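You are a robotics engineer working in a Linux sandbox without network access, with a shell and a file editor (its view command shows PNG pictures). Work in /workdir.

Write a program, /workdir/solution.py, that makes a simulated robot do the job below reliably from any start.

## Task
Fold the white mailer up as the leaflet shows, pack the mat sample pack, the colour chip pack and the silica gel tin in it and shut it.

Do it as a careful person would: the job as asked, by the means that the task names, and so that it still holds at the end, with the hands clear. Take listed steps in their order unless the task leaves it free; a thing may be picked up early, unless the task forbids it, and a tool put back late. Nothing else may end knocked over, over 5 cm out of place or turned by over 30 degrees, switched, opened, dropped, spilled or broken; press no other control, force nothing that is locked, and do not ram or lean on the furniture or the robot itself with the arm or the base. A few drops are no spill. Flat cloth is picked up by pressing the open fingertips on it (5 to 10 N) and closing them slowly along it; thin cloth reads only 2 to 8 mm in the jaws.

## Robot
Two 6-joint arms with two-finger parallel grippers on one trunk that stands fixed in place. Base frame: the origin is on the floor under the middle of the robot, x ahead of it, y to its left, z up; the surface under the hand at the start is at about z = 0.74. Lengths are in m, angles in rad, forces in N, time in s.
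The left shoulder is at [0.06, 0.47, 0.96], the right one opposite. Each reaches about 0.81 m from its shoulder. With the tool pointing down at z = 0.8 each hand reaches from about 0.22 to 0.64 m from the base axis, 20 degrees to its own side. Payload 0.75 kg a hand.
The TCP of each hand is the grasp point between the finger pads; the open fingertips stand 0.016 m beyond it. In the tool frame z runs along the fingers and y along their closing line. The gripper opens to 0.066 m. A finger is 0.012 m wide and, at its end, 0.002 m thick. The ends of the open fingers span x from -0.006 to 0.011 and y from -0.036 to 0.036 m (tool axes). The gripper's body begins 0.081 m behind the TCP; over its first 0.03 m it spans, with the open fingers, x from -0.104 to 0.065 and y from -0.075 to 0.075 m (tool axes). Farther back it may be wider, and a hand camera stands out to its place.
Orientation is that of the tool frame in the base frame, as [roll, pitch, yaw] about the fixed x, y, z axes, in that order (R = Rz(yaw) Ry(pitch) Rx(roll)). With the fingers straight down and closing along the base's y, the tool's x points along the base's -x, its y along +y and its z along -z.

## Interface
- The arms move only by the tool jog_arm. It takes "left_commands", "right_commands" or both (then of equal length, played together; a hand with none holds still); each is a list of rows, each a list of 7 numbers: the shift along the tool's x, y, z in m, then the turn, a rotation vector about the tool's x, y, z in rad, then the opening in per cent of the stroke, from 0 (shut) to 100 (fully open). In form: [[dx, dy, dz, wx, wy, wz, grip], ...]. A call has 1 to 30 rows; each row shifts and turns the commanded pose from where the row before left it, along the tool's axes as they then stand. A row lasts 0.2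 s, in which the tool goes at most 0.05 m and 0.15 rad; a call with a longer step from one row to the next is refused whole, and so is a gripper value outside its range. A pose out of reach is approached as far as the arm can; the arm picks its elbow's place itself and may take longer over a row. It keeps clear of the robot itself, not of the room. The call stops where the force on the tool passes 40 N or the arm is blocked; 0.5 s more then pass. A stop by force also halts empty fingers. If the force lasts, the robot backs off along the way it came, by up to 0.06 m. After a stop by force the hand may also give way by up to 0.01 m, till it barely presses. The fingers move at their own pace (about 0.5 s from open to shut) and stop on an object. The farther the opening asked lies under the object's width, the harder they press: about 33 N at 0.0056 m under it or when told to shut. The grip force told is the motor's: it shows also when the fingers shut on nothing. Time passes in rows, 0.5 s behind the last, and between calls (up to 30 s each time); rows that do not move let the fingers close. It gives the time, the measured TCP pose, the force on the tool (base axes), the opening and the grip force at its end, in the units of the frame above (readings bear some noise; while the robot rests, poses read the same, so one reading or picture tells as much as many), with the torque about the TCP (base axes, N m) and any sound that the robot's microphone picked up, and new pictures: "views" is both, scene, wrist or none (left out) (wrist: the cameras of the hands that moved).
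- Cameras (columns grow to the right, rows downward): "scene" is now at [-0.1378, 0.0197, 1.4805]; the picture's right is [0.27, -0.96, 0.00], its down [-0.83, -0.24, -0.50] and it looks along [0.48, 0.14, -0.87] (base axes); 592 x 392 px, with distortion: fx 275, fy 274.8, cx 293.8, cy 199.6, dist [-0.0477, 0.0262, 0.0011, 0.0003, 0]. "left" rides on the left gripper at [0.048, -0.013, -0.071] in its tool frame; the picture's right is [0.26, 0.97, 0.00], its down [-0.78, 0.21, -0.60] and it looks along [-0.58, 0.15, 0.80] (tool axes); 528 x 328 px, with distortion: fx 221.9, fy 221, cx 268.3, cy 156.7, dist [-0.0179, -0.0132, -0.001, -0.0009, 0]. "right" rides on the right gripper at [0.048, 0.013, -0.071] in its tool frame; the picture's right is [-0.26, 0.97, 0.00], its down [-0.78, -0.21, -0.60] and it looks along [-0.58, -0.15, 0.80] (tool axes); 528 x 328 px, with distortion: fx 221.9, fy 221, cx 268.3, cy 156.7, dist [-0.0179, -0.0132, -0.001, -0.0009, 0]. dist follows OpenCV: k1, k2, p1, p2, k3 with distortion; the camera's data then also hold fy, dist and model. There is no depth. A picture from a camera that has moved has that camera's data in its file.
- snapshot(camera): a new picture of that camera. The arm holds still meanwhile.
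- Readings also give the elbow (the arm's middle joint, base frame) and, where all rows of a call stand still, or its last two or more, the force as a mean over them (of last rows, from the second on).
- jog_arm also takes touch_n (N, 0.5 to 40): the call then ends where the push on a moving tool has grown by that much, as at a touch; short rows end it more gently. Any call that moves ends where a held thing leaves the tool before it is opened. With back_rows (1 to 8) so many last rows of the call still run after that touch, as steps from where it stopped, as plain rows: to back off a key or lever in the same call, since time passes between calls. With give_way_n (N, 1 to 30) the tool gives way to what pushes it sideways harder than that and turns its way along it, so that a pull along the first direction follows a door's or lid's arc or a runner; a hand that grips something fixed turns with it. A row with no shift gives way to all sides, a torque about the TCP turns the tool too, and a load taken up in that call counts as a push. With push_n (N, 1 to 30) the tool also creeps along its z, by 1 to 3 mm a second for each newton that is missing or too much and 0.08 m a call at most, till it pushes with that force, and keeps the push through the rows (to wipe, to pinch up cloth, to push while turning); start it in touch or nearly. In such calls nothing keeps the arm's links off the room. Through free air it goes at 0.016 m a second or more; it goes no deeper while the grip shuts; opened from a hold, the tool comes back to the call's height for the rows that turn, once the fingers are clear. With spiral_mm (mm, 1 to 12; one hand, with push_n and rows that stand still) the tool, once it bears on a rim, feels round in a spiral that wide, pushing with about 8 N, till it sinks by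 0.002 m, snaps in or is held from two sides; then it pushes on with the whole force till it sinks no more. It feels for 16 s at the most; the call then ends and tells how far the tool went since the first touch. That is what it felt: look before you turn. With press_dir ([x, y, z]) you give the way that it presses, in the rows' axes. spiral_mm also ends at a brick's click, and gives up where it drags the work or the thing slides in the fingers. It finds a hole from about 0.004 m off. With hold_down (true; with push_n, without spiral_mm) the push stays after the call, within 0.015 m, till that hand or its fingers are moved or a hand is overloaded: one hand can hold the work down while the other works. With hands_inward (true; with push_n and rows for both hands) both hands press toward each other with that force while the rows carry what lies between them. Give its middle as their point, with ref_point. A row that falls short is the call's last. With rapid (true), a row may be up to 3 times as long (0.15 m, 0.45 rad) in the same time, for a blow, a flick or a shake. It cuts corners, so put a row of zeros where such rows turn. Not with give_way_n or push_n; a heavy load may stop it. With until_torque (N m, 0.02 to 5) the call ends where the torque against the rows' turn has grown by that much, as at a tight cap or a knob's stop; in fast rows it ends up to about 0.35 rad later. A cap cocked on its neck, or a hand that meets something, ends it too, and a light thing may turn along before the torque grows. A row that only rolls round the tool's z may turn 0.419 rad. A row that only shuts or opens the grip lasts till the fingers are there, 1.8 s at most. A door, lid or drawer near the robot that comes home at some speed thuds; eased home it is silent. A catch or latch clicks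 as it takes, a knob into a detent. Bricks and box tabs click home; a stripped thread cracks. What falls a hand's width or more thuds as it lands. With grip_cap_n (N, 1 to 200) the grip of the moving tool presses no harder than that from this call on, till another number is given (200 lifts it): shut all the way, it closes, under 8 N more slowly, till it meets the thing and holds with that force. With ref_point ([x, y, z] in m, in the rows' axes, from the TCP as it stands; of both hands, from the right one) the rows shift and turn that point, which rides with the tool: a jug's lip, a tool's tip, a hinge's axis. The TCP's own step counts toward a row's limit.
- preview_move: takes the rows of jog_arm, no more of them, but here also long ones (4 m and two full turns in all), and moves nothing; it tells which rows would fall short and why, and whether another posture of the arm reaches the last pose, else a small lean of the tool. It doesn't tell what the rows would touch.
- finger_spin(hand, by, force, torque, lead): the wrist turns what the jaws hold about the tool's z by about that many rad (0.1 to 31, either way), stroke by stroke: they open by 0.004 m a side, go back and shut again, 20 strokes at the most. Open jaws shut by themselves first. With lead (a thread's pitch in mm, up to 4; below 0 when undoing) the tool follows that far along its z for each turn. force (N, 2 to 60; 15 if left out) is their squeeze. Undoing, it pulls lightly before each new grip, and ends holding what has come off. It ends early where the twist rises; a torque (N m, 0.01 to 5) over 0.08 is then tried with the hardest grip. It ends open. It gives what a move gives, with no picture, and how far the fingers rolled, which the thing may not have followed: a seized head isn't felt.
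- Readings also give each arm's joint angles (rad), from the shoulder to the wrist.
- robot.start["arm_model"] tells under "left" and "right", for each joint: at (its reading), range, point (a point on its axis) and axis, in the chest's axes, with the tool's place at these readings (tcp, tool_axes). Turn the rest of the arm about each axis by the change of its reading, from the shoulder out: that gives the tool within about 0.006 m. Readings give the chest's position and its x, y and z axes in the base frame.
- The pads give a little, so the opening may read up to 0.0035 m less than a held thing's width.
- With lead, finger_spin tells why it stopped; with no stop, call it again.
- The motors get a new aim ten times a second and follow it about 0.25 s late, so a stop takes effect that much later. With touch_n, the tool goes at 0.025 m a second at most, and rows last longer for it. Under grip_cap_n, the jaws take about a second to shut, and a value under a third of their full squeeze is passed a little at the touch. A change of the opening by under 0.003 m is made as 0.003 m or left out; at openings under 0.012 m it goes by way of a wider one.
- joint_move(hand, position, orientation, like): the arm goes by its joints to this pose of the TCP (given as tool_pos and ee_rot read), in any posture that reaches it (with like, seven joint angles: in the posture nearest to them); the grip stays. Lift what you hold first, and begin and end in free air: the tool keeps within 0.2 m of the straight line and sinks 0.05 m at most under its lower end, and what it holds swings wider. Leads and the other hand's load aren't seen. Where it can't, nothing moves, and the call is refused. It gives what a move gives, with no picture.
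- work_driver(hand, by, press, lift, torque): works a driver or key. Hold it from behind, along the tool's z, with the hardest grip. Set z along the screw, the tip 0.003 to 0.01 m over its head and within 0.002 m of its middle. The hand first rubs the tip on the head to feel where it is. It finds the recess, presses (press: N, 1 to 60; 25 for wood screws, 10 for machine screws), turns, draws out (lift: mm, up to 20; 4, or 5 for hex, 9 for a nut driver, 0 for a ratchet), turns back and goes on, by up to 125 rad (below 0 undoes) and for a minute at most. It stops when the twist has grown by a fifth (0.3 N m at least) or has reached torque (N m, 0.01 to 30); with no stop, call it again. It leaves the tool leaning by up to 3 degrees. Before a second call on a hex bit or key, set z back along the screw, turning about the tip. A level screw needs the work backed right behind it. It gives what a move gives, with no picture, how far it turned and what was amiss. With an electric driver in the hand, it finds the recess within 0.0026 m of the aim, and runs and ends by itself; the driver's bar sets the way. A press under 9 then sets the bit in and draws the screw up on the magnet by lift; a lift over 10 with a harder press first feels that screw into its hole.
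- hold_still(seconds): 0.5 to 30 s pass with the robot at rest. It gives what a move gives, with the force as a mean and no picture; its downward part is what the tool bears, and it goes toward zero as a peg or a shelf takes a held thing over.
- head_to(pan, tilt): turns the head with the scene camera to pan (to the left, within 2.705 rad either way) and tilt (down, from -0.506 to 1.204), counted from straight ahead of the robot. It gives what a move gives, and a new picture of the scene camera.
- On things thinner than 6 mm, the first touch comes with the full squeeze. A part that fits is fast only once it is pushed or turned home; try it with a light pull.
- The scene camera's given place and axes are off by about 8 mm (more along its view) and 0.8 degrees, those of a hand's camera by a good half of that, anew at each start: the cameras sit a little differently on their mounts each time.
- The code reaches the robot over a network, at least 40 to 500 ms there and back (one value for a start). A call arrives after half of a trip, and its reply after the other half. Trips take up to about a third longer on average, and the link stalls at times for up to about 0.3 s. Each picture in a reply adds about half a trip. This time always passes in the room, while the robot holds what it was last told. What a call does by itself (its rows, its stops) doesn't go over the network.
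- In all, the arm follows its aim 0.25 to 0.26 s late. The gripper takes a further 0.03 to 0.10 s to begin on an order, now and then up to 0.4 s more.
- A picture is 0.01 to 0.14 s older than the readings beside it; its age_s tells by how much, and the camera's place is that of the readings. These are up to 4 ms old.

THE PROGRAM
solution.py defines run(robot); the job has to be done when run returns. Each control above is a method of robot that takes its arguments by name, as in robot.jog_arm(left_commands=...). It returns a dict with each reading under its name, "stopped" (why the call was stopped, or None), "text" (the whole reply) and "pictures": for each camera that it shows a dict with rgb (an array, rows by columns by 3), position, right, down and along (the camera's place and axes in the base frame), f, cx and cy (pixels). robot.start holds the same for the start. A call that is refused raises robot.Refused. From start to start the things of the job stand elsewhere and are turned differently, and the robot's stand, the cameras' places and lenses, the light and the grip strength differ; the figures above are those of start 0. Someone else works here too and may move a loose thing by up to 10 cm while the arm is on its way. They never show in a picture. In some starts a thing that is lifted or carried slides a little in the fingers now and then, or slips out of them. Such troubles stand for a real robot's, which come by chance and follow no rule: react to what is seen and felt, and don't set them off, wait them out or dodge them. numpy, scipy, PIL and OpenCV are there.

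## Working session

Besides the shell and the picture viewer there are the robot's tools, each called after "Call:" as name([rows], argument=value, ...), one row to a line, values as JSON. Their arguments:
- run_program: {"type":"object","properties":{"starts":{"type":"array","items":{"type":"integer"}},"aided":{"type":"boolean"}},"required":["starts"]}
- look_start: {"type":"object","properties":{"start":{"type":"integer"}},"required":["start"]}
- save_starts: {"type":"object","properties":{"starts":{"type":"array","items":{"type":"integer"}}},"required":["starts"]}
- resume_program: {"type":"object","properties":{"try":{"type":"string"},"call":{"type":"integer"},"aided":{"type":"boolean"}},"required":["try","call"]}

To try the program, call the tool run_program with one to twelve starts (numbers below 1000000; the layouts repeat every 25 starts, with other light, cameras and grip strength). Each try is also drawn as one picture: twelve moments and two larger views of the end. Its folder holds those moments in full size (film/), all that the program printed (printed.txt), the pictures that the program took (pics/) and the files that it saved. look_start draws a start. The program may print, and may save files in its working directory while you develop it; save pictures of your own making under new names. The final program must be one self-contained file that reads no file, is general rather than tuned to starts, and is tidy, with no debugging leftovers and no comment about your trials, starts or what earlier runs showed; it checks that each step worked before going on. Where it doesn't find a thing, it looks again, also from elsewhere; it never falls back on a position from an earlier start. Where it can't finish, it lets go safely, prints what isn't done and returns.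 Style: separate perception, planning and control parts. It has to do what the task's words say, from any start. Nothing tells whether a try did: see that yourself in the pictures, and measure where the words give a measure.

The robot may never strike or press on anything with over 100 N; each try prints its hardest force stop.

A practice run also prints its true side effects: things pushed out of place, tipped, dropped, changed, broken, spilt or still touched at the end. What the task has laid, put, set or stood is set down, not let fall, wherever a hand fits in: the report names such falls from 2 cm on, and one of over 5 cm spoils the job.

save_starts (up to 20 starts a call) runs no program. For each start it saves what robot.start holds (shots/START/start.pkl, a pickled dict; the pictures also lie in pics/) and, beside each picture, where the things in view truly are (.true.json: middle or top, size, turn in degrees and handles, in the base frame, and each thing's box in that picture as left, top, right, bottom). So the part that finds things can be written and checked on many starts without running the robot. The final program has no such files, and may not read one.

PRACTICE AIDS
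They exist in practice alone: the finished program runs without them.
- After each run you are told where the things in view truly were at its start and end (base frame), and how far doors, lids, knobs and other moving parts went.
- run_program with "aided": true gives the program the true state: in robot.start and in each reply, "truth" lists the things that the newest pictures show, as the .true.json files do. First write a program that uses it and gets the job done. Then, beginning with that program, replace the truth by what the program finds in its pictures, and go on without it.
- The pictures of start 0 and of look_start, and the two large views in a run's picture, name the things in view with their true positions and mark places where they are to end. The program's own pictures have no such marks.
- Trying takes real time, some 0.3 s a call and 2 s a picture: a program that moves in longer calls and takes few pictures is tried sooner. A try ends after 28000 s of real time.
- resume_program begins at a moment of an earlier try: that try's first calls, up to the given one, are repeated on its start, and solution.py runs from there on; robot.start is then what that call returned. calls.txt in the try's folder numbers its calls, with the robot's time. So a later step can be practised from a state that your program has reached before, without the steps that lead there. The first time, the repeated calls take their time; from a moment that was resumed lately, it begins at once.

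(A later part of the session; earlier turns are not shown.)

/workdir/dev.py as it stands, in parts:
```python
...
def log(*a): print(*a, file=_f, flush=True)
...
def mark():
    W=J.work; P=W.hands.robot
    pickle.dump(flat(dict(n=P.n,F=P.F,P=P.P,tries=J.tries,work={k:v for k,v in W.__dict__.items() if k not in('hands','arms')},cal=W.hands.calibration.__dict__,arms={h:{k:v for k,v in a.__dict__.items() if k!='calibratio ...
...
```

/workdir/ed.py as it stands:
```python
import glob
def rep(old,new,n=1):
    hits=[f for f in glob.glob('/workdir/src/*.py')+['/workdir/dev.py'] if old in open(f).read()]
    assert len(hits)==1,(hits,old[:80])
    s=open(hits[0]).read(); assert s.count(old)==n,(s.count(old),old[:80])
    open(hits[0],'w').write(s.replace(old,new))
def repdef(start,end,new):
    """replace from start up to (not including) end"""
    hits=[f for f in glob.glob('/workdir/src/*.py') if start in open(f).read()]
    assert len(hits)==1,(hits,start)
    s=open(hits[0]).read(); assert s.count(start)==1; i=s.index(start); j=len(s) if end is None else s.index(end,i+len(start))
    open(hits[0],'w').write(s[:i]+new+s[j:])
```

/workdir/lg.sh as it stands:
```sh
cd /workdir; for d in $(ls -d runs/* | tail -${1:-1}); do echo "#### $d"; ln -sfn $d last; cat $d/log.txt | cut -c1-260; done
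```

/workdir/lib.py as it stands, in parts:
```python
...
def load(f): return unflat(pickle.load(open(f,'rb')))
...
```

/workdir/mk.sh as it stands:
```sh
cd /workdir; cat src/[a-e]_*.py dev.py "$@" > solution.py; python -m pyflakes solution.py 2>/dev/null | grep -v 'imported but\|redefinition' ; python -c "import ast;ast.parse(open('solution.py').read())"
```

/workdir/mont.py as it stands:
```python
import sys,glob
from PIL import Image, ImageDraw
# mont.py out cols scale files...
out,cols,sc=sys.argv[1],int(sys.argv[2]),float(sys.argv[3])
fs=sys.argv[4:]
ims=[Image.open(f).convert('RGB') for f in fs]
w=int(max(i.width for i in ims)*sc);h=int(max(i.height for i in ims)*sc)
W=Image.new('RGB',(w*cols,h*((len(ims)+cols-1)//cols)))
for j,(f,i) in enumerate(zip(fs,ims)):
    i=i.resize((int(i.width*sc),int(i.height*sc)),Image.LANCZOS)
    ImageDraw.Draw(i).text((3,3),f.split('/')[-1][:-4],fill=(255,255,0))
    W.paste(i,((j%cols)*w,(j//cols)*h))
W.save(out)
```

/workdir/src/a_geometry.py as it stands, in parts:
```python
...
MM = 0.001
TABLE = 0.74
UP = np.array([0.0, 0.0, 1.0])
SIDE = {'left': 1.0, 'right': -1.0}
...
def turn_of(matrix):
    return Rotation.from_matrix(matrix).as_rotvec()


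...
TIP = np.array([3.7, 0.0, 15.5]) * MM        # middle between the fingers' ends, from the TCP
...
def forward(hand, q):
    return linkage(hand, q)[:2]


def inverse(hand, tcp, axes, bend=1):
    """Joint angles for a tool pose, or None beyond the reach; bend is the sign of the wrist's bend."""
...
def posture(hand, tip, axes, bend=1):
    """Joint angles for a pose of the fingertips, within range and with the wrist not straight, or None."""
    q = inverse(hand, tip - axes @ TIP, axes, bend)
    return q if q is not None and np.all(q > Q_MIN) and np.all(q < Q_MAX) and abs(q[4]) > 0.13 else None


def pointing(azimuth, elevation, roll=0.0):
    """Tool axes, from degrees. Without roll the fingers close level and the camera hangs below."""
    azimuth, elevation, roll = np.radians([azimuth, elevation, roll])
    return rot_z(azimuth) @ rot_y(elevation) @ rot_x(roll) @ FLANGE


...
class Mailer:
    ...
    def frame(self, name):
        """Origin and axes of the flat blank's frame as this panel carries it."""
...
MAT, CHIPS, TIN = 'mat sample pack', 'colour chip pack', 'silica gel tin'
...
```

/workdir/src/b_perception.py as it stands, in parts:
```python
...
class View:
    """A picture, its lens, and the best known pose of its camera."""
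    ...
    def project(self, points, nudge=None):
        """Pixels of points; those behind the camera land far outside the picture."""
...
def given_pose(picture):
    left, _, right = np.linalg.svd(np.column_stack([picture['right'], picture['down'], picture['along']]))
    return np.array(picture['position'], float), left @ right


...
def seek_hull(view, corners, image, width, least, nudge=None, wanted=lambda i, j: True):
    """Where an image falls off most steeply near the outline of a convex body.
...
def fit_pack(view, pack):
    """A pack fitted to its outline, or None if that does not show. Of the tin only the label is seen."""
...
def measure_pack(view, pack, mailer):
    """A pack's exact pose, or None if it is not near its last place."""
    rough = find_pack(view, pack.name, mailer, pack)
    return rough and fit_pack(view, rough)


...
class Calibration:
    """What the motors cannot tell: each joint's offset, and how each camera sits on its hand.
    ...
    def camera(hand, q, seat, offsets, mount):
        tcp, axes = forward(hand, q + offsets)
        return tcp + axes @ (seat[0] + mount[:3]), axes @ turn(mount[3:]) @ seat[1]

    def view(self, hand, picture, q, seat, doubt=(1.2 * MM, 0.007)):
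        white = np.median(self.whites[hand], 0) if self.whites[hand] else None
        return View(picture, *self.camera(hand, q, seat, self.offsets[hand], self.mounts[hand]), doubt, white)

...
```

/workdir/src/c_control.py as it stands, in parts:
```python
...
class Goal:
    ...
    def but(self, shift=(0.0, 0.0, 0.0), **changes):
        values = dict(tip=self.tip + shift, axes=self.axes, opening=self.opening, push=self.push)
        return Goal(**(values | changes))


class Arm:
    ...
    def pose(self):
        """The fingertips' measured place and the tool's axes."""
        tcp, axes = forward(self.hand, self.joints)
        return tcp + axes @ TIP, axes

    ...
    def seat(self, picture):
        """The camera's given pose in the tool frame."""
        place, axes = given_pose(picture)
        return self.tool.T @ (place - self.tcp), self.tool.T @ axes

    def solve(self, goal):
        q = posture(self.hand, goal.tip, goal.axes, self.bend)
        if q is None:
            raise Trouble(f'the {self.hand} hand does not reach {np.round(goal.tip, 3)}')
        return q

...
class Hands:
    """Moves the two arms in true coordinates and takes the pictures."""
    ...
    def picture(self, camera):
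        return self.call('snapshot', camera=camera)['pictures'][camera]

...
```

View /workdir/v/a.png

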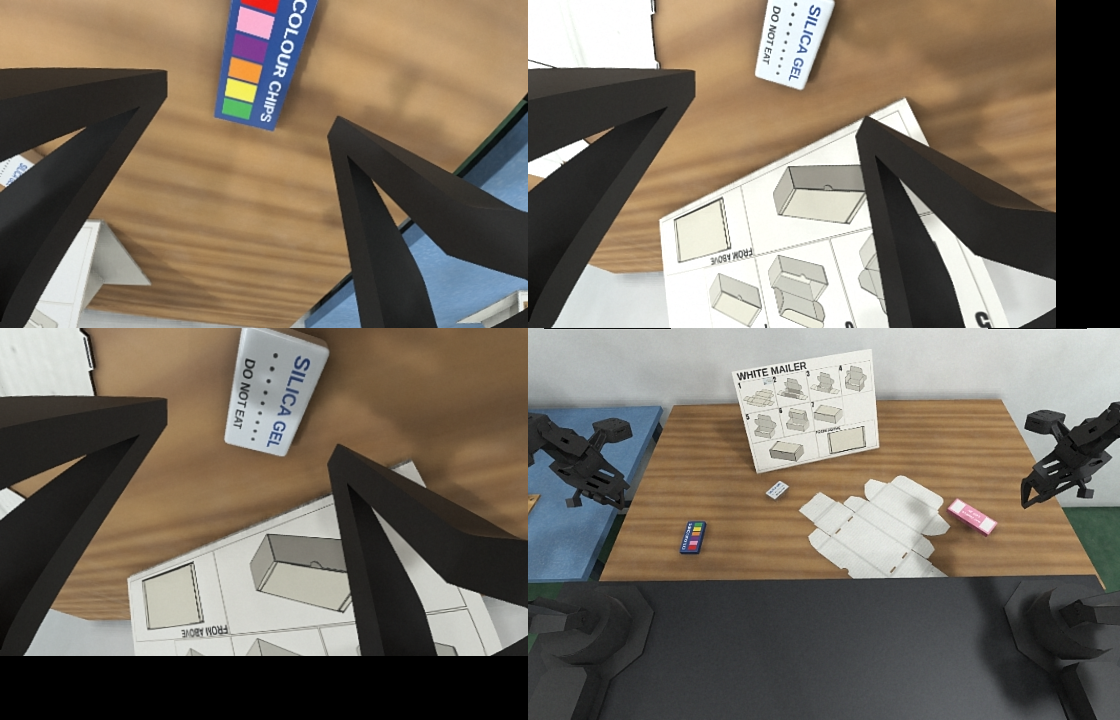

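```bash
cd /workdir && grep -n "class Calibration" -A112 src/b_perception.py; cat > t16.py <<'E'
from lib import *
import re,os
rows=[]
for d in sorted(glob.glob('runs/11[378]_*')+glob.glob('runs/124_*')+glob.glob('runs/136_*')):
    ms=sorted(int(re.findall(r'mark(\d+)',f)[0]) for f in glob.glob(d+'/mark*.pkl'))
    if len(ms)<3: continue
    a=load(f'{d}/mark{ms[1]}.pkl')['cal']; b=load(f'{d}/mark{ms[-1]}.pkl')['cal']
    A=Calibration(); A.__dict__.update(a); B=Calibration(); B.__dict__.update(b); out=[]
    for h,s in SIDE.items():
        for x,y in ((.51,.15),(.35,.37),(.52,.37)):
            q=posture(h,np.array([x,y*s,TABLE]),pointing(-40*s,80)); q=q-A.offsets[h]+B.offsets[h]; t,R=forward(h,q); out.append(((t+R@TIP)[2]-TABLE)*1000)
    rows.append(out)
    if np.abs(out).max()>4.5: print(d,np.array(out))
rows=np.array(rows); print(len(rows),rows.mean(0),rows.std(0))
E
python t16.py
```

```text
480:class Calibration:
481-    """What the motors cannot tell: each joint's offset, and how each camera sits on its hand.
482-
483-    It is learnt from series of pictures, during each of which the flat blank lies still.
484-    """
485-
486-    OFFSET_DOUBT = np.array([18, 14, 14, 50, 25, 40]) * 1e-3
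487-
488-    def __init__(self):
489-        self.offsets = {hand: np.zeros(6) for hand in SIDE}
490-        self.mounts = {hand: np.zeros(6) for hand in SIDE}
491-        self.finger_fits, self.whites = {hand: [] for hand in SIDE}, {hand: [] for hand in SIDE}
492-        self.blanks, self.series = [], []
493-
494-    @staticmethod
495-    def camera(hand, q, seat, offsets, mount):
496-        tcp, axes = forward(hand, q + offsets)
497-        return tcp + axes @ (seat[0] + mount[:3]), axes @ turn(mount[3:]) @ seat[1]
498-
499-    def view(self, hand, picture, q, seat, doubt=(1.2 * MM, 0.007)):
500-        white = np.median(self.whites[hand], 0) if self.whites[hand] else None
501-        return View(picture, *self.camera(hand, q, seat, self.offsets[hand], self.mounts[hand]), doubt, white)
502-
503-    def begin_series(self, blank):
504-        self.blanks.append(blank)
505-        self.series.append([])
506-
507-    def drop_series(self):
508-        del self.blanks[-1], self.series[-1]
509-        self.adjust()
510-
511-    def add(self, hand, picture, q, seat, opening):
512-        """Take in a picture of the flat blank. Tells whether it was of use."""
513-        view = self.view(hand, picture, q, seat, (15 * MM, 0.06))
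514-        seen = find_mailer(view, self.blanks[-1], 0.13)[0]
515-        fit = Fit([view], seen, doubt=(1e-6, 1e-6), widths=(18, 12, 8, 5, 3, 3))
516-        if fit.agreeing < 70 or fit.share < 0.5:
517-            return False
518-        self.whites[hand].append(view.white)
519-        self.finger_fits[hand].append(fit_fingers(View(picture, *seat), opening))
520-        place, axes = view.pose(fit.nudges[0])
521-        spread = np.linalg.inv(fit.information[3:, 3:]) + np.diag(np.repeat([0.8 * MM, 0.003], 3) ** 2)
522-        weight = np.linalg.cholesky(np.linalg.inv(spread)).T
523-        self.series[-1].append((hand, q, seat, seen.axes.T @ (place - seen.origin), seen.axes.T @ axes,
524-                                weight @ np.kron(np.eye(2), seen.axes)))
525-        self.adjust()
526-        return True
527-
528-    def adjust(self):
529-        """Find the offsets, mounts and poses of the blank that best explain all pictures."""
530-        def unpack(values):
531-            return (dict(zip(SIDE, values[:24].reshape(2, 2, 6))),
532-                    [blank.placed(*(change + [blank.x, blank.y, blank.yaw]))
533-                     for blank, change in zip(self.blanks, values[24:].reshape(-1, 3))])
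534-
535-        def residuals(values):
536-            arms, blanks = unpack(values)
537-            errors = [values[24:] / 0.04]
538-            for hand, (offsets, mount) in arms.items():
539-                errors += [offsets / self.OFFSET_DOUBT, priors[hand][1] @ (mount - priors[hand][0])]
540-            for blank, sightings in zip(blanks, self.series):
541-                for hand, q, seat, seen_place, seen_axes, weight in sightings:
542-                    place, axes = self.camera(hand, q, seat, *arms[hand])
543-                    errors.append(weight @ np.r_[blank.axes.T @ (place - blank.origin) - seen_place,
544-                                                 turn_of(blank.axes.T @ axes @ seen_axes.T)])
545-            return np.concatenate(errors)
546-
547-        priors = {}
548-        for hand, fits in self.finger_fits.items():
549-            fits = fits or [(np.zeros(6), np.diag(np.repeat([3.5 * MM, 0.006], 3) ** -2.0))]
550-            priors[hand] = (np.median([nudge for nudge, _ in fits], 0),
551-                            np.linalg.cholesky(np.mean([information for _, information in fits], 0)).T)
552-        best = np.concatenate([np.r_[self.offsets[hand], self.mounts[hand]] for hand in SIDE]
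553-                              + [np.zeros(3 * len(self.blanks))])
554-        for loss in ('linear', 'soft_l1'):
555-            best = least_squares(residuals, best, loss=loss, f_scale=2.0, x_scale=0.01, max_nfev=12).x
556-        arms, self.blanks = unpack(best)
557-        for hand, (offsets, mount) in arms.items():
558-            self.offsets[hand], self.mounts[hand] = offsets, mount
60 [0.2 0.1 0.2 0.2 0.2 0.2] [0.4 0.2 0.3 0.4 0.2 0.4]
```

```bash
cd /workdir && cat > exp.py <<'E'
STEPS=1; RESUME=('136_start202',33); TRACE=('set aside',); BOTH=False
_go=Hands.go
def go(s,hand,*goals,**o):
    _go(s,hand,*goals,**o)
    if 'touch_n' in o or o.get('grip_cap_n')==28:
        a=s.arms[hand]; log('  pose',a.pose[0]*1000,a.pose[1][:,2]*100,np.degrees(a.joints),np.degrees(s.calibration.offsets[hand]),s.calibration.mounts[hand]*1000); s.picture(hand); s.picture('scene')
Hands.go=go
E
sh mk.sh exp.py
```

```text
(no output)
```

Call:
resume_program(try="136_start202", call=33, aided=true)

```text
start 202: the program ran to its end; ended at 69 s after 19 calls; force stops 0; side effects: none; picture: runs/137_start202/film.png
truly, at the start (base frame, m): white mailer middle [0.324, -0.12, 0.741], turned -132.0 degrees; mat sample pack middle [0.402, -0.416, 0.748], turned 45.0 degrees; white mailer inside top [0.327, -0.123, 0.743], turned -132.0 degrees; colour chip pack middle [0.425, 0.288, 0.748], turned -54.0 degrees; silica gel tin middle [0.511, 0.147, 0.748], turned -39.0 degrees; white mailer left front ear middle [0.341, 0.022, 0.741], turned to -0.0 degrees (shut 90.0, open 0.0); white mailer front wall middle [0.262, -0.065, 0.741], turned to 0.0 degrees (shut 90.0, open 0.0); white mailer back wall middle [0.386, -0.175, 0.741], turned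 to -0.0 degrees (shut 90.0, open 0.0); white mailer right outer wall middle [0.238, -0.216, 0.741], turned to -0.0 degrees (shut 90.0, open 0.0); white mailer right back ear middle [0.307, -0.262, 0.741], turned to 0.0 degrees (shut 90.0, open 0.0); white mailer left outer wall middle [0.41, -0.023, 0.741], turned to -0.0 degrees (shut 90.0, open 0.0); white mailer left wall top middle [0.432, 0.002, 0.741], turned to 0.0 degrees (shut 90.0, open 0.0); white mailer right wall top middle [0.216, -0.242, 0.741], turned to 0.0 degrees (shut 90.0, open 0.0); white mailer left inner wall middle [0.454, 0.027, 0.741], turned to 0.0 degrees (shut 90.0, open 0.0); white mailer right front ear middle [0.185, -0.154, 0.741], turned to -0.0 degrees (shut 90.0, open 0.0); white mailer lid middle [0.447, -0.229, 0.741], turned to -0.0 degrees (shut 90.0, open 0.0)
truly, at the end (base frame, m): white mailer middle [0.324, -0.12, 0.741], turned -132.0 degrees; mat sample pack middle [0.402, -0.416, 0.748], turned 45.0 degrees; white mailer inside top [0.327, -0.123, 0.743], turned -132.0 degrees; colour chip pack middle [0.347, 0.371, 0.748], turned 0.0 degrees; silica gel tin middle [0.5, 0.373, 0.748], turned 0.0 degrees; white mailer right lid wing middle [0.375, -0.311, 0.741], turned to 0.0 degrees (shut 90.0, open 0.0); white mailer right back ear middle [0.307, -0.262, 0.741], turned to 0.0 degrees (shut 90.0, open 0.0); white mailer right inner wall middle [0.194, -0.267, 0.741], turned to 0.0 degrees (shut 90.0, open 0.0); white mailer right wall top middle [0.216, -0.242, 0.741], turned to 0.0 degrees (shut 90.0, open 0.0); white mailer right outer wall middle [0.238, -0.216, 0.741], turned to -0.0 degrees (shut 90.0, open 0.0); white mailer lid middle [0.447, -0.229, 0.741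], turned to -0.0 degrees (shut 90.0, open 0.0); white mailer left inner wall middle [0.454, 0.027, 0.741], turned to 0.0 degrees (shut 90.0, open 0.0); white mailer tuck flap middle [0.505, -0.281, 0.741], turned to -0.0 degrees (shut 90.0, open 0.0); white mailer back wall middle [0.386, -0.175, 0.741], turned to -0.0 degrees (shut 90.0, open 0.0); white mailer right front ear middle [0.185, -0.154, 0.741], turned to -0.0 degrees (shut 90.0, open 0.0); white mailer left wall top middle [0.432, 0.002, 0.741], turned to 0.0 degrees (shut 90.0, open 0.0)
truly, parts that move: white mailer left front ear turns from 90 (shut) to 0 (open) degrees: -0 at the start, -0 to -0 on the way, -0 at the end; white mailer front wall turns from 90 (shut) to 0 (open) degrees: 0 at the start, 0 to 0 on the way, 0 at the end; white mailer back wall turns from 90 (shut) to 0 (open) degrees: -0 at the start, -0 to -0 on the way, -0 at the end; white mailer right outer wall turns from 90 (shut) to 0 (open) degrees: -0 at the start, -0 to -0 on the way, -0 at the end; white mailer right back ear turns from 90 (shut) to 0 (open) degrees: 0 at the start, 0 to 0 on the way, 0 at the end; white mailer left outer wall turns from 90 (shut) to 0 (open) degrees: -0 at the start, -0 to -0 on the way, -0 at the end; white mailer left wall top turns from 90 (shut) to 0 (open) degrees: 0 at the start, 0 to 0 on the way, 0 at the end; white mailer right wall top turns from 90 (shut) to 0 (open) degrees: 0 at the start, 0 to 0 on the way, 0 at the end
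```

```bash
cd /workdir && sh lg.sh 1; ls last/pics/*.png | tail -8; python mont.py v/a.png 2 1 $(ls last/pics/*.png | tail -4)
```

```text
#### runs/137_start202
    . 35 pick_up:1906 l e[2 1 1] F[1 -5 0] o66.0 g0.2 [511 147 748 -39   0]
    . 37 pick_up:1906 l e[0 0 0] F[0 -3 0] o66.0 g0.1 [511 147 748 -39   0]
    . 39 pick_up:1906 l e[2 -1 0] F[1 -3 1] o66.0 g0.0 [511 147 748 -39   0]
    . 40 pick_up:1909 l e[0 0 -1] F[0 -3 1] o66.0 g0.1 [511 147 748 -39   0]
    . 41 pick_up:1910 l e[0 -1 -1] F[0 -3 2] o66.0 g0.1 [511 147 748 -39   0]
  pose [496.6 145.8 745.6] [ 13.1 -10.5 -98.6] [36.5 46.9 76.1  0.5 47.4 -3.3] [ 2.4  1.3 -0.1 -5.9  0.1  4.7] [-5.8  5.  -3.4  1.2  1.  -2.2]
    . 44 pick_up:1911 l e[-1 1 -1] F[1 -3 1] o39.1 g25.6 [509 144 748 -39   0]
  pose [498.2 144.6 745.6] [ 13.7 -11.1 -98.4] [36.4 46.9 76.1  0.6 46.9 -3.2] [ 2.4  1.3 -0.1 -5.9  0.1  4.7] [-5.8  5.  -3.4  1.2  1.  -2.2]
    . 47 pick_up:1915 l e[-1 0 -3] F[0 0 -3] o39.1 g25.7 [508 145 768 -39   0]
    . 48 carry:1931 l e[-2 0 0] F[-3 4 -3] o39.1 g26.2 [500 373 770   1   0]
    . 49 set_aside:1966 l e[-1 -1 0] F[0 0 1] o39.1 g25.7 [499 373 748   0   0]
    . 50 set_aside:1968 l e[-2 0 0] F[-1 0 2] o66.0 g0.1 [500 373 748   0   0]
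    . 51 set_aside:1969 l e[-3 0 -2] F[0 1 -4] o66.0 g0.0 [500 373 748   0   0]
33 set aside silica gel tin 10s: true[500 373 748   0   0] d(-10,-3,0) pk5,2
stop before slide the mailer to its place 52
calls 52 time 10 cpu 2
last/pics/042_left.png
last/pics/046_left.png
last/pics/048_left.png
last/pics/053_left.png
last/pics/054_scene.png
last/pics/056_left.png
last/pics/057_scene.png
last/pics/064_left.png
```

View /workdir/v/a.png

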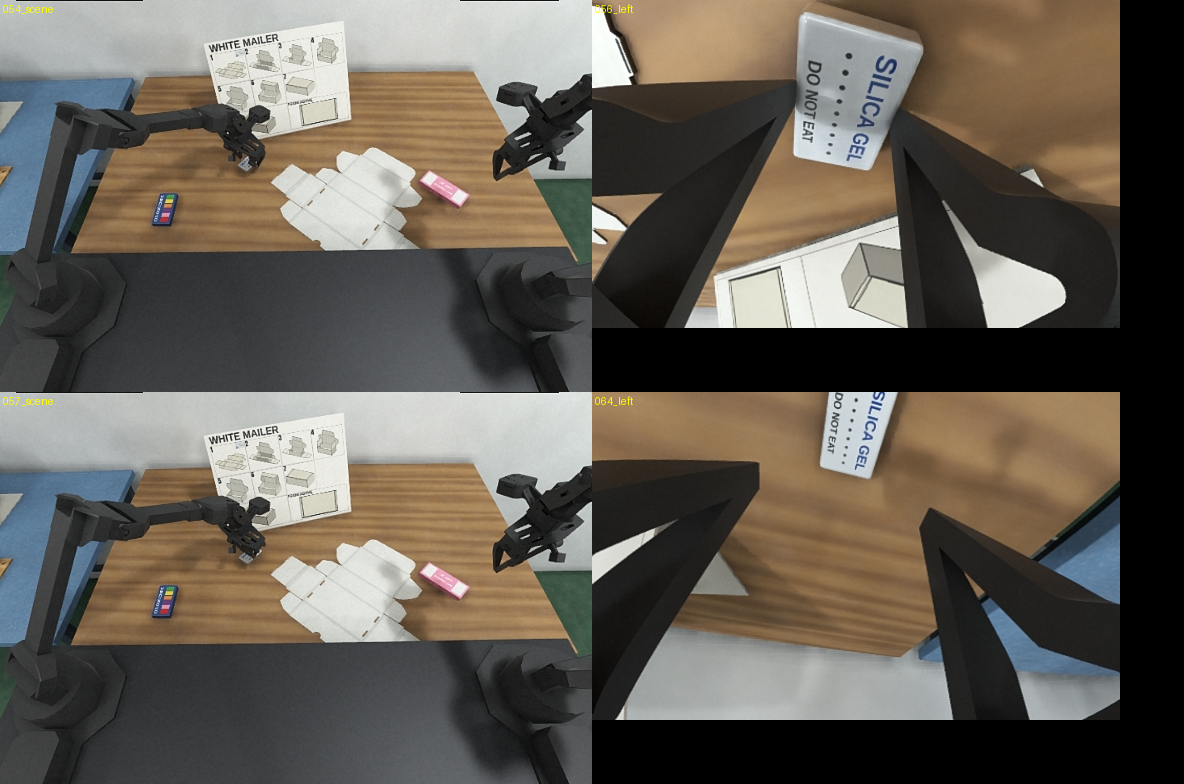

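```bash
cd /workdir && cat runs/136_start202/pics/046_left.json | tr -d ' \n' | cut -c1-600; echo; grep -n "^def fit_pack" -A32 src/b_perception.py; grep -n "^def measure_pack" -A16 src/b_perception.py; cat > t17.py <<'E'
from lib import *
def pic(f):
    j=json.load(open(f[:-4]+'.json')); j['rgb']=cv2.imread(f)[...,::-1].copy(); return j
s=load('runs/136_start202/mark33.pkl'); c=Calibration(); c.__dict__.update(s['cal']); seat=c.series[0][0][2]
print(s['work']['packs'][TIN].origin*1000)
for run in ('136_start202','137_start202'):
  pack=s['work']['packs'][TIN]
  for f in sorted(glob.glob(f'runs/{run}/pics/*_left.png')):
    n=int(f.split('/')[-1][:3])
    if not 41<=n<=80: continue
    p=pic(f); pl,ax=given_pose(p); R=ax@seat[1].T; t=pl-R@seat[0]; q=inverse('left',t,R); v=c.view('left',p,q,seat)
    tcp,A=forward('left',q+c.offsets['left']); a=fit_pack(v,pack); b=measure_pack(v,pack,s['work']['box'])
    print(run,n,'tip',(tcp+A@TIP)*1000,A[:,2]*100,[x and np.r_[x.origin[:2]*1000,np.degrees(x.yaw)] for x in (a,b)]); pack=a or b or pack
E
python t17.py
```

```text
{"position":[0.4513,0.1771,0.8715],"right":[0.378,0.9171,-0.1266],"down":[0.6657,-0.1743,0.7256],"along":[0.6434,-0.3586,-0.6763],"f":221.9,"cx":268.3,"cy":156.7,"fy":221.0,"dist":[-0.0179,-0.0132,-0.001,-0.0009,0],"model":"radial","age_s":0.036}

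428:def fit_pack(view, pack):
429-    """A pack fitted to its outline, or None if that does not show. Of the tin only the label is seen."""
430-    def model(values):
431-        return pack.placed(*(values + [pack.x, pack.y, pack.yaw]))
432-
433-    def corners(values):
434-        return model(values).cloud()[1::2] if pack.name == TIN else model(values).cloud()
435-
436-    def residuals(values):
437-        return np.sum((view.project(mixes @ corners(values)) - targets) * normals, 1)
438-
439-    glare = 5 * (view.pale - 0.55)
440-    image, values = np.clip(np.maximum(pack_colour(view, pack.name), glare), -1.0, 3.0), np.zeros(3)
441-    pixel = view.picture['f'] * MM / np.linalg.norm(pack.origin - view.place)
442-    for width in np.maximum(np.array([8, 5, 3]) * pixel, 2.5):
443-        mixes, targets, normals, sought = seek_hull(view, corners(values), image, width, 0.25)
444-        clear = view.sample(view.hidden, targets + 3 * normals) < 0.5
445-        mixes, targets, normals = mixes[clear], targets[clear], normals[clear]
446-        if len(mixes) < 6:
447-            return None
448-        values = solve(residuals, values, np.array([6 * MM, 6 * MM, 0.12]), width / 4)[0]
449-    return model(values) if np.sum(np.abs(residuals(values)) < max(1.2, 1.5 * pixel)) > 0.4 * sought else None
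450-
451-
452-def measure_pack(view, pack, mailer):
453-    """A pack's exact pose, or None if it is not near its last place."""
454-    rough = find_pack(view, pack.name, mailer, pack)
455-    return rough and fit_pack(view, rough)
456-
457-
458-def fit_fingers(view, opening):
459-    """The nudge of a hand's camera that lays the open fingers on their outline.
460-
452:def measure_pack(view, pack, mailer):
453-    """A pack's exact pose, or None if it is not near its last place."""
454-    rough = find_pack(view, pack.name, mailer, pack)
455-    return rough and fit_pack(view, rough)
456-
457-
458-def fit_fingers(view, opening):
459-    """The nudge of a hand's camera that lays the open fingers on their outline.
460-
461-    The view's pose is given in the tool frame. Gives the nudge and its information.
462-    """
463-    dark = -gaussian_filter(np.minimum(view.rgb.max(2), 0.55 * view.white[2]).astype(np.float32), 0.8)
464-    nudge, sigmas = np.zeros(6), np.repeat([3.5 * MM, 0.006], 3)
465-    for width in (16, 10, 6, 3, 3):
466-        finds = []
467-        for corners in (finger_corners(opening, side) for side in (1, -1)):
468-            mixes, *edges, _ = seek_hull(view, corners, dark, width, 14, nudge, lambda i, j: min(i, j) < 4)
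[498. 152. 740.]
136_start202 43 tip [497.4 151.  832.6] [ 14.2 -10.7 -98.4] [array([496.5, 145.1, 142.3]), array([496.5, 145.1, 142.2])]
136_start202 46 tip [495.7 144.1 782. ] [ 13.6 -11.  -98.4] [array([495.7, 145.5, 141.3]), array([495.5, 145.6, 141.8])]
136_start202 64 tip [495.1 229.1 861.3] [  4.5  16.6 -98.5] [array([504. , 149. , 141.9]), array([504. , 149.1, 141.9])]
136_start202 68 tip [504.1 147.5 834. ] [ 13.9 -11.4 -98.4] [None, None]
136_start202 70 tip [504.1 147.5 782. ] [ 13.4 -11.  -98.5] [None, array([495.6, 145.6, 143. ])]
137_start202 42 tip [338.4 370.  829.4] [   0.3    0.1 -100. ] [None, None]
137_start202 46 tip [496.8 150.1 832.3] [ 14.  -10.4 -98.5] [array([496.4, 144.9, 142.5]), array([496.4, 144.9, 142.5])]
137_start202 48 tip [495.2 144.8 780.6] [ 13.5 -10.7 -98.5] [array([497.3, 144.5, 140.8]), array([495.8, 145.7, 141. ])]
137_start202 53 tip [495.7 145.6 744.9] [ 12.9 -10.5 -98.6] [array([497.3, 145.1, 141.6]), array([497.3, 145.1, 141.6])]
137_start202 56 tip [497.2 144.5 745.1] [ 13.6 -11.1 -98.4] [array([495.5, 141.9, 141.4]), array([495.3, 141.7, 141.4])]
137_start202 64 tip [490.6 371.2 829.3] [ 17.8   0.2 -98.4] [None, None]
```

```bash
cd /workdir && cat > exp.py <<'E'
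STEPS=1; RESUME=('136_start202',33); BOTH=False
_go=Hands.go
def go(s,hand,*goals,**o):
    _go(s,hand,*goals,**o)
    if 'touch_n' in o:
        a=s.arms[hand]; g=goals[-1]
        for dz in range(0,26,3):
            _go(s,hand,g.but(-UP*dz*MM)); log('  goal',round(g.tip[2]*1000-dz,1),'pose',a.pose[0]*1000,a.force)
        _go(s,hand,g); raise Stop
Hands.go=go
E
sh mk.sh exp.py; grep -n "" runs/136_start202/calls.txt | sed -n 55,68p | tr '\n' ' '
```

```text
55:55 78.2 s joint_move 56:56 79.0 s jog_arm 57:57 79.1 s snapshot 58:58 80.9 s jog_arm 59:59 81.0 s snapshot 60:60 82.2 s jog_arm 61:61 83.0 s jog_arm 62:62 83.8 s jog_arm 63:63 84.6 s jog_arm 64:64 86.2 s jog_arm 65:65 88.6 s jog_arm 66:66 89.6 s jog_arm 67:67 90.6 s jog_arm 68:68 92.1 s jog_arm 
```

Call:
resume_program(try="136_start202", call=33, aided=true)

```text
start 202: the program ran to its end; ended at 68 s after 20 calls; force stops 0; side effects: none; picture: runs/138_start202/film.png
truly, at the start (base frame, m): white mailer middle [0.324, -0.12, 0.741], turned -132.0 degrees; mat sample pack middle [0.402, -0.416, 0.748], turned 45.0 degrees; white mailer inside top [0.327, -0.123, 0.743], turned -132.0 degrees; colour chip pack middle [0.425, 0.288, 0.748], turned -54.0 degrees; silica gel tin middle [0.511, 0.147, 0.748], turned -39.0 degrees; white mailer left front ear middle [0.341, 0.022, 0.741], turned to -0.0 degrees (shut 90.0, open 0.0); white mailer front wall middle [0.262, -0.065, 0.741], turned to 0.0 degrees (shut 90.0, open 0.0); white mailer back wall middle [0.386, -0.175, 0.741], turned to -0.0 degrees (shut 90.0, open 0.0); white mailer right outer wall middle [0.238, -0.216, 0.741], turned to -0.0 degrees (shut 90.0, open 0.0); white mailer right back ear middle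 [0.307, -0.262, 0.741], turned to 0.0 degrees (shut 90.0, open 0.0); white mailer left outer wall middle [0.41, -0.023, 0.741], turned to -0.0 degrees (shut 90.0, open 0.0); white mailer left wall top middle [0.432, 0.002, 0.741], turned to 0.0 degrees (shut 90.0, open 0.0); white mailer right wall top middle [0.216, -0.242, 0.741], turned to 0.0 degrees (shut 90.0, open 0.0); white mailer left inner wall middle [0.454, 0.027, 0.741], turned to 0.0 degrees (shut 90.0, open 0.0); white mailer right front ear middle [0.185, -0.154, 0.741], turned to -0.0 degrees (shut 90.0, open 0.0); white mailer lid middle [0.447, -0.229, 0.741], turned to -0.0 degrees (shut 90.0, open 0.0)
truly, at the end (base frame, m): white mailer middle [0.324, -0.12, 0.741], turned -132.0 degrees; mat sample pack middle [0.402, -0.416, 0.748], turned 45.0 degrees; white mailer inside top [0.327, -0.123, 0.743], turned -132.0 degrees; colour chip pack middle [0.347, 0.371, 0.748], turned 0.0 degrees; silica gel tin middle [0.511, 0.147, 0.748], turned -39.0 degrees; white mailer left inner wall middle [0.454, 0.027, 0.741], turned to 0.0 degrees (shut 90.0, open 0.0); white mailer left wall top middle [0.432, 0.002, 0.741], turned to 0.0 degrees (shut 90.0, open 0.0); white mailer left outer wall middle [0.41, -0.023, 0.741], turned to -0.0 degrees (shut 90.0, open 0.0); white mailer left front ear middle [0.341, 0.022, 0.741], turned to -0.0 degrees (shut 90.0, open 0.0); white mailer left back ear middle [0.463, -0.086, 0.741], turned to 0.0 degrees (shut 90.0, open 0.0); leaflet middle [0.739, 0.043, 0.873], turned -75.0 degrees; white mailer left lid wing middle [0.52, -0.147, 0.741], turned to 0.0 degrees (shut 90.0, open 0.0); white mailer right lid wing middle [0.375, -0.311, 0.741], turned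 to 0.0 degrees (shut 90.0, open 0.0); white mailer right back ear middle [0.307, -0.262, 0.741], turned to 0.0 degrees (shut 90.0, open 0.0); white mailer right inner wall middle [0.194, -0.267, 0.741], turned to 0.0 degrees (shut 90.0, open 0.0); white mailer right wall top middle [0.216, -0.242, 0.741], turned to 0.0 degrees (shut 90.0, open 0.0)
truly, parts that move: white mailer left front ear turns from 90 (shut) to 0 (open) degrees: -0 at the start, -0 to -0 on the way, -0 at the end; white mailer front wall turns from 90 (shut) to 0 (open) degrees: 0 at the start, 0 to 0 on the way, 0 at the end; white mailer back wall turns from 90 (shut) to 0 (open) degrees: -0 at the start, -0 to -0 on the way, -0 at the end; white mailer right outer wall turns from 90 (shut) to 0 (open) degrees: -0 at the start, -0 to -0 on the way, -0 at the end; white mailer right back ear turns from 90 (shut) to 0 (open) degrees: 0 at the start, 0 to 0 on the way, 0 at the end; white mailer left outer wall turns from 90 (shut) to 0 (open) degrees: -0 at the start, -0 to -0 on the way, -0 at the end; white mailer left wall top turns from 90 (shut) to 0 (open) degrees: 0 at the start, 0 to 0 on the way, 0 at the end; white mailer right wall top turns from 90 (shut) to 0 (open) degrees: 0 at the start, 0 to 0 on the way, 0 at the end
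```

```bash
cd /workdir && sh lg.sh 1
```

```text
#### runs/138_start202
  goal 746.9 pose [497.5 145.3 750.5] [ 0.1 -0.6  1.7]
  goal 743.9 pose [496.5 146.1 745.9] [-2.5  1.8  1.9]
  goal 740.9 pose [496.3 146.  741.9] [-1.8  1.4  1.4]
  goal 737.9 pose [495.4 146.8 737.8] [-3.   2.1  2.1]
  goal 734.9 pose [496.5 146.2 735.1] [-4.4  1.8  1.8]
  goal 731.9 pose [496.6 145.9 733. ] [-3.3  2.4  1.7]
  goal 728.9 pose [499.4 143.7 732.9] [-0.6 -0.2  1.6]
  goal 725.9 pose [499.5 143.5 732.5] [-4.3  3.8  5. ]
  goal 722.9 pose [500.  143.4 732.4] [-9.7  7.  11.6]
calls 53 time 8 cpu 2
```

```bash
cd /workdir && sed -n 458,479p src/b_perception.py; sed -n 118,148p src/d_planning.py; cat > t18.py <<'E'
from lib import *
import re
s=load('runs/136_start202/mark33.pkl'); c=Calibration(); c.__dict__.update(s['cal'])
for h in SIDE:
    print(h,np.degrees(c.offsets[h]),c.mounts[h]*1000)
    for n,i in c.finger_fits[h]: print('  ',n*1000,np.sqrt(np.diag(np.linalg.inv(i)))*1000)
for hand,q,seat,sp,sa,w in c.series[0]:
    b=c.blanks[0]; place,axes=c.camera(hand,q,seat,c.offsets[hand],c.mounts[hand]); e=np.r_[b.axes.T@(place-b.origin)-sp,turn_of(b.axes.T@axes@sa.T)]
    print(hand,np.degrees(q),e*1000,w@e)
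M=[]
for d in sorted(glob.glob('runs/11[378]_*')+glob.glob('runs/124_*')+glob.glob('runs/136_*')):
    ms=sorted(int(re.findall(r'mark(\d+)',f)[0]) for f in glob.glob(d+'/mark*.pkl')); b=load(f'{d}/mark{ms[-1]}.pkl')['cal']
    for h in SIDE:
        F=np.array([n for n,_ in b['finger_fits'][h]])[:,:3]*1000; M.append(np.r_[np.median(F,0),F.std(0),b['mounts'][h][:3]*1000-np.median(F,0),np.degrees(b['offsets'][h])])
M=np.array(M); print(M.mean(0),M.std(0),np.abs(M).max(0),sep='\n')
E
python t18.py
```

```text
def fit_fingers(view, opening):
    """The nudge of a hand's camera that lays the open fingers on their outline.

    The view's pose is given in the tool frame. Gives the nudge and its information.
    """
    dark = -gaussian_filter(np.minimum(view.rgb.max(2), 0.55 * view.white[2]).astype(np.float32), 0.8)
    nudge, sigmas = np.zeros(6), np.repeat([3.5 * MM, 0.006], 3)
    for width in (16, 10, 6, 3, 3):
        finds = []
        for corners in (finger_corners(opening, side) for side in (1, -1)):
            mixes, *edges, _ = seek_hull(view, corners, dark, width, 14, nudge, lambda i, j: min(i, j) < 4)
            finds.append((mixes @ corners, *edges))
        points, targets, normals = map(np.vstack, zip(*finds))
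        if len(points) < 30:
            return np.zeros(6), np.diag(sigmas ** -2.0)
        nudge, information = solve(lambda n: np.sum((view.project(points, n) - targets) * normals, 1),
                                   nudge, sigmas, width / 3)
    return nudge, information


# ----------------------------------------------------------------------- calibrating a hand



def finger_ends(axes, opening, sides=(1, -1)):
    """Corners of the fingers' ends, from the point between them."""
    return np.array([[x * MM, side * (opening / 2 + y * MM), 0.0]
                     for side in sides for x in (-5.5, 5.5) for y in (0, 2.6)]) @ axes.T


def finger_toward(axes, direction):
    """The side of the finger that lies farther in a direction."""
    return np.sign(axes[:, 1] @ direction)


def touching(point, normal, axes, opening=0.0, sides=(1, -1)):
    """A goal with the ends of these fingers on the surface through a point."""
    ends = finger_ends(axes, opening, sides)
    middle = ends.mean(0)
    return Goal(point - middle - normal * np.min((ends - middle) @ normal), axes, opening)


def pressing(point, axes, opening=0.0):
    """Goals that set the fingertips on a level surface."""
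    return [touching(point + UP * height * MM, UP, axes, opening) for height in (30, 5, -1.5)]


# ------------------------------------------------------------------------- working a crease

MARK, HAND_AT = {1: '+', -1: '-'}, {1: 'right', -1: 'left'}
STARTED = 10                    # the fold from which a fingertip gets under a flap
PROPPED = 24                    # the back wall's fold from which the lid is clear of the table
OVERBENT = 151                  # the fold from which a wall springs back to upright
left [ 2.4  1.3 -0.1 -5.9  0.1  4.7] [-5.8  5.  -3.4  1.2  1.  -2.2]
   [-6.9  8.1  5.7 -3.6 -2.9 -9.2] [0.2 0.4 0.2 3.5 2.7 1.9]
   [-5.5  5.1 -3.4  2.2 -3.1 -2.2] [0.5 0.6 0.7 5.1 4.5 5.7]
   [-5.1  4.9 -5.   2.4 -2.  -1.2] [0.5 0.6 0.6 5.1 5.1 5.8]
right [-0.4  0.3 -0.2  2.8  1.3 -0.6] [ -1.9   0.8   2.8 -15.    3.8   0.1]
   [ -3.6   2.1   2.4 -13.    2.2   2.6] [0.2 0.4 0.3 3.8 3.2 2.4]
   [-1.9  1.1  2.9 -7.2  3.4  6. ] [0.2 0.5 0.3 4.4 3.3 2.7]
   [ -1.9   1.3   3.  -10.4   0.7   0.8] [0.2 0.4 0.3 3.8 3.2 2.4]
left [68.1 53.2 38.6 -0.1 86.2  3. ] [ 5.6 -2.3  1.4 -0.2 -0.2 -3.3] [-5.9 -2.8  1.6  0.1  0.  -1. ]
left [  47.8   61.3   33.5   25.    63.3 -135.9] [-2.4  1.4 -2.7 -7.4  4.6  1.2] [ 2.5  1.  -3.3  2.6  0.7  0.4]
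left [  58.8   46.2   56.    -5.1   48.1 -122.4] [-1.5  0.   0.2  1.4 -7.2 -1.6] [ 0.5  0.8  0.7 -1.7  0.9 -0.5]
right [ 51.2   6.8 117.7  -0.2  53.5   4.8] [ 0.6 -1.  -0.3  1.4 -1.6 -0.8] [-1.3  0.  -0.3 -0.6 -0.  -0.3]
right [  16.    -2.9  146.5 -131.3  -31.5  -10.8] [ 0.5  0.2 -0.3 -3.6  1.4 -0.7] [-0.2 -0.6  0.1  0.9  0.5 -0.2]
right [  40.7    3.6  128.7  -22.1   17.9 -110.1] [-1.3  0.7  1.   1.1 -1.9  1.9] [ 1.5  0.3  1.1 -0.6  0.1  0.6]
[-0.5  0.4  0.   0.8  0.8  0.4  0.1  0.   0.1 -0.   0.   0.2  0.3 -0.3  0.2]
[3.7 2.9 4.6 0.7 0.4 0.6 0.1 0.3 0.1 1.  0.4 0.4 2.8 1.4 2.1]
[ 9.7  7.8 13.7  6.   3.   4.7  0.6  0.7  0.4  2.8  1.3  1.2  7.2  3.8  5. ]
```

```bash
cd /workdir && grep -n "^def seek_hull" -A34 src/b_perception.py; grep -n "^def solve" -A20 src/b_perception.py; cat > t19.py <<'E'
from lib import *
import re
def pic(f):
    j=json.load(open(f[:-4]+'.json')); j['rgb']=cv2.imread(f)[...,::-1].copy(); return j
def cases():
  for d in sorted(glob.glob('runs/11[378]_*')+glob.glob('runs/124_*')+glob.glob('runs/136_*')):
    ms=sorted(int(re.findall(r'mark(\d+)',f)[0]) for f in glob.glob(d+'/mark*.pkl')); c=load(f'{d}/mark{ms[-1]}.pkl')['cal']
    for h in SIDE:
        seat=next(s[2] for s in c['series'][0] if s[0]==h); fs=sorted(glob.glob(f'{d}/pics/*_{h}.png'),key=lambda f:int(f.split('/')[-1].split('_')[0]))
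        yield d[5:],h,seat,fs[1:4],np.array([n for n,_ in c['finger_fits'][h]])[:,:3]*1000
if __name__=='__main__':
  for d,h,seat,fs,F in cases():
    if np.abs(F-np.median(F,0)).max()>3: print(d,h,*[np.round(f).astype(int) for f in F])
E
python t19.py
```

```text
405:def seek_hull(view, corners, image, width, least, nudge=None, wanted=lambda i, j: True):
406-    """Where an image falls off most steeply near the outline of a convex body.
407-
408-    Gives for each find the body's point as a mix of its corners, the pixel and the normal; and the number sought.
409-    """
410-    pixels, steps = view.project(corners, nudge), np.arange(-width, width + 0.1, 0.25)
411-    hull = cv2.convexHull(pixels.astype(np.float32), returnPoints=False)[:, 0]
412-    mixes, normals = [np.zeros((0, len(corners)))], [np.zeros((0, 2))]
413-    for i, j in zip(hull, np.roll(hull, -1)):
414-        length = np.linalg.norm(pixels[j] - pixels[i])
415-        if wanted(i, j) and length < 2000:
416-            parts = np.arange(3, length - 2.5, 2.5)[:, None] / length
417-            mixes.append((1 - parts) * np.eye(len(corners))[i] + parts * np.eye(len(corners))[j])
418-            normal = unit(pixels[j] - pixels[i])[::-1] * [1, -1]
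419-            normals.append(np.tile(normal * np.sign(normal @ (pixels[i] - pixels.mean(0))), (len(parts), 1)))
420-    mixes, normals = np.vstack(mixes), np.vstack(normals)
421-    line = view.project(mixes @ corners, nudge)[:, None] + steps[:, None] * normals[:, None]
422-    profile, shown = view.sample(image, line), view.inside(line, 0).all(1)
423-    falls = profile[:, :-4] - profile[:, 4:]
424-    found = shown & (falls.max(1) > least)
425-    return mixes[found], line[np.arange(len(line)), falls.argmax(1) + 2][found], normals[found], len(mixes)
426-
427-
428-def fit_pack(view, pack):
429-    """A pack fitted to its outline, or None if that does not show. Of the tin only the label is seen."""
430-    def model(values):
431-        return pack.placed(*(values + [pack.x, pack.y, pack.yaw]))
432-
433-    def corners(values):
434-        return model(values).cloud()[1::2] if pack.name == TIN else model(values).cloud()
435-
436-    def residuals(values):
437-        return np.sum((view.project(mixes @ corners(values)) - targets) * normals, 1)
438-
439-    glare = 5 * (view.pale - 0.55)
323:def solve(residuals, values, sigmas, scale, rounds=3):
324-    """Robust least squares about zero priors. Gives the values and their information."""
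325-    for _ in range(rounds):
326-        errors = residuals(values)
327-        slopes = np.column_stack([(residuals(values + probe) - errors) / 0.02
328-                                  for probe in np.diag(sigmas * 0.02)])
329-        weights = 1 / (1 + (errors / scale) ** 2) / max(scale, 0.8) ** 2
330-        information = slopes.T @ (slopes * weights[:, None]) + np.eye(len(values))
331-        values = values - sigmas * np.linalg.solve(information, slopes.T @ (weights * errors) + values / sigmas)
332-    return values, information / np.outer(sigmas, sigmas)
333-
334-
335-class Fit:
336-    """The mailer fitted to the edges in some views, whose cameras may each be a little off."""
337-
338-    def __init__(self, views, mailer, loose=(), doubt=(5 * MM, 0.05), widths=(8, 5, 3, 2.5), fold_doubt=12.0):
339-        def model(values):
340-            folds = {name: mailer.folds[name] + change for name, change in zip(loose, values[3:])}
341-            return mailer.folded(folds).placed(*(values[:3] + [mailer.x, mailer.y, mailer.yaw]))
342-
343-        def nudges(values):
113_start10 left [-9 -2  3] [-9 -1  6] [-10   0   4] [-10  -1   4] [-8  0  3] [ 3  4 -1] [ 2  4 -2] [-8 -1  3]
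113_start31 left [-9  0  1] [-9 -2  1] [ 3  4 -1] [-8 -2  5] [ 4  3 -1] [-9 -1  1] [-9 -1  1] [ 3  4 -1]
113_start46 left [-6 -1 14] [-7 -1 14] [-6  0 14] [-7 -1 14] [-6  0 14] [-5  0  9] [-5  0  8] [-6  0 13]
117_start51 right [-9  0  6] [-1  7  0] [-9 -2  6] [-11  -1   5] [-10  -3   6] [-10   0   6] [-11   1   6] [-8 -2  6]
117_start61 left [ 6  2 -3] [3 4 3] [ 5  2 -4] [ 5  1 -3] [ 5  2 -3] [ 6  2 -3] [ 6  1 -4] [ 5  3 -3]
117_start70 left [-1 -9  5] [-1 -7  6] [ 0 -6  6] [-1 -7  6] [ 1 -8  6] [-1 -8  6] [-1 -8  6] [0 0 0]
136_start200 left [-5  6 10] [-1  2  1] [-2  3  1] [-2  2  1] [-2  1  4] [-3  3  0] [-3  2  0] [-2  2  0]
136_start202 left [-7  8  6] [-6  5 -3] [-5  5 -5]
136_start223 left [ 4  1 -2] [-5  7 -6] [-5  7 -6] [-4  7 -6] [-4  5 -6] [-6  7 -6] [-6  6 -6] [-5  5 -7]
```

```bash
cd /workdir && python - <<'E'
from ed import *
repdef('fit_fingers','''def fit_fingers(view, opening):
    """The nudge of a hand's camera that lays the open fingers on their outline.

    The view's pose is given in the tool frame. Gives the share of the outline that agrees, the nudge and its
    information, for the best of fits from several starting points.
    """
    def residuals(values):
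        return np.sum((view.project(points, values) - targets) * normals, 1)

    dark = -gaussian_filter(np.minimum(view.rgb.max(2), 0.55 * view.white[2]).astype(np.float32), 0.8)
    fits = [(0.0, np.zeros(6), np.diag(MOUNT_DOUBT ** -2.0))]
    for shift in ((0, 0, 0), *product((-6, 6), (-4, 4), (-6, 6))):
        nudge = np.r_[shift, 0, 0, 0] * MM
        for width in (16, 10, 6, 3, 3):
            finds, sought = [], 0
            for corners in (finger_corners(opening, side) for side in (1, -1)):
                mixes, *edges, count = seek_hull(view, corners, dark, width, 14, nudge, lambda i, j: min(i, j) < 4)
                finds.append((mixes @ corners, *edges))
                sought += count
            points, targets, normals = map(np.vstack, zip(*finds))
            if len(points) < 30:
                break
            nudge, information = solve(residuals, nudge, MOUNT_DOUBT, width / 3)
        else:
            fits.append((np.sum(np.abs(residuals(nudge)) < 1) / sought, nudge, information))
    return max(fits, key=lambda fit: fit[0])
''')
rep('''def fit_fingers(view, opening):''','''MOUNT_DOUBT = np.repeat([3.5 * MM, 0.006], 3)       # how far a hand's camera may sit from its given place


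def fit_fingers(view, opening):''')
E
cat > t20.py <<'E'
from t19 import *
R=[];t=time.time();n=0
for d,h,seat,fs,F in cases():
    out=[fit_fingers(View(pic(f),*seat),.066) for f in fs]; N=np.array([o[1][:3]*1000 for o in out]); S=np.array([o[0] for o in out]); n+=len(fs)
    R.append(np.r_[np.ptp(N,axis=0),S.min()])
    if np.ptp(N,axis=0).max()>2.5 or np.abs(np.median(N,0)-np.median(F,0)).max()>2 or S.min()<.6 or np.abs(F-np.median(F,0)).max()>3: print(d,h,*[f'{np.round(f).astype(int)}{s:.2f}' for f,s in zip(N,S)],'old',np.median(F,0))
print(np.mean(R,0),np.median(R,0),(time.time()-t)/n)
E
python t20.py
```

```text
Traceback (most recent call last):
  File "<stdin>", line 2, in <module>
TypeError: repdef() missing 1 required positional argument: 'new'
Traceback (most recent call last):
  File "/workdir/t20.py", line 5, in <module>
    R.append(np.r_[np.ptp(N,axis=0),S.min()])
             ~~~~~^^^^^^^^^^^^^^^^^^^^^^^^^^
ValueError: all the input arrays must have same number of dimensions, but the array at index 0 has 2 dimension(s) and the array at index 1 has 1 dimension(s)
```

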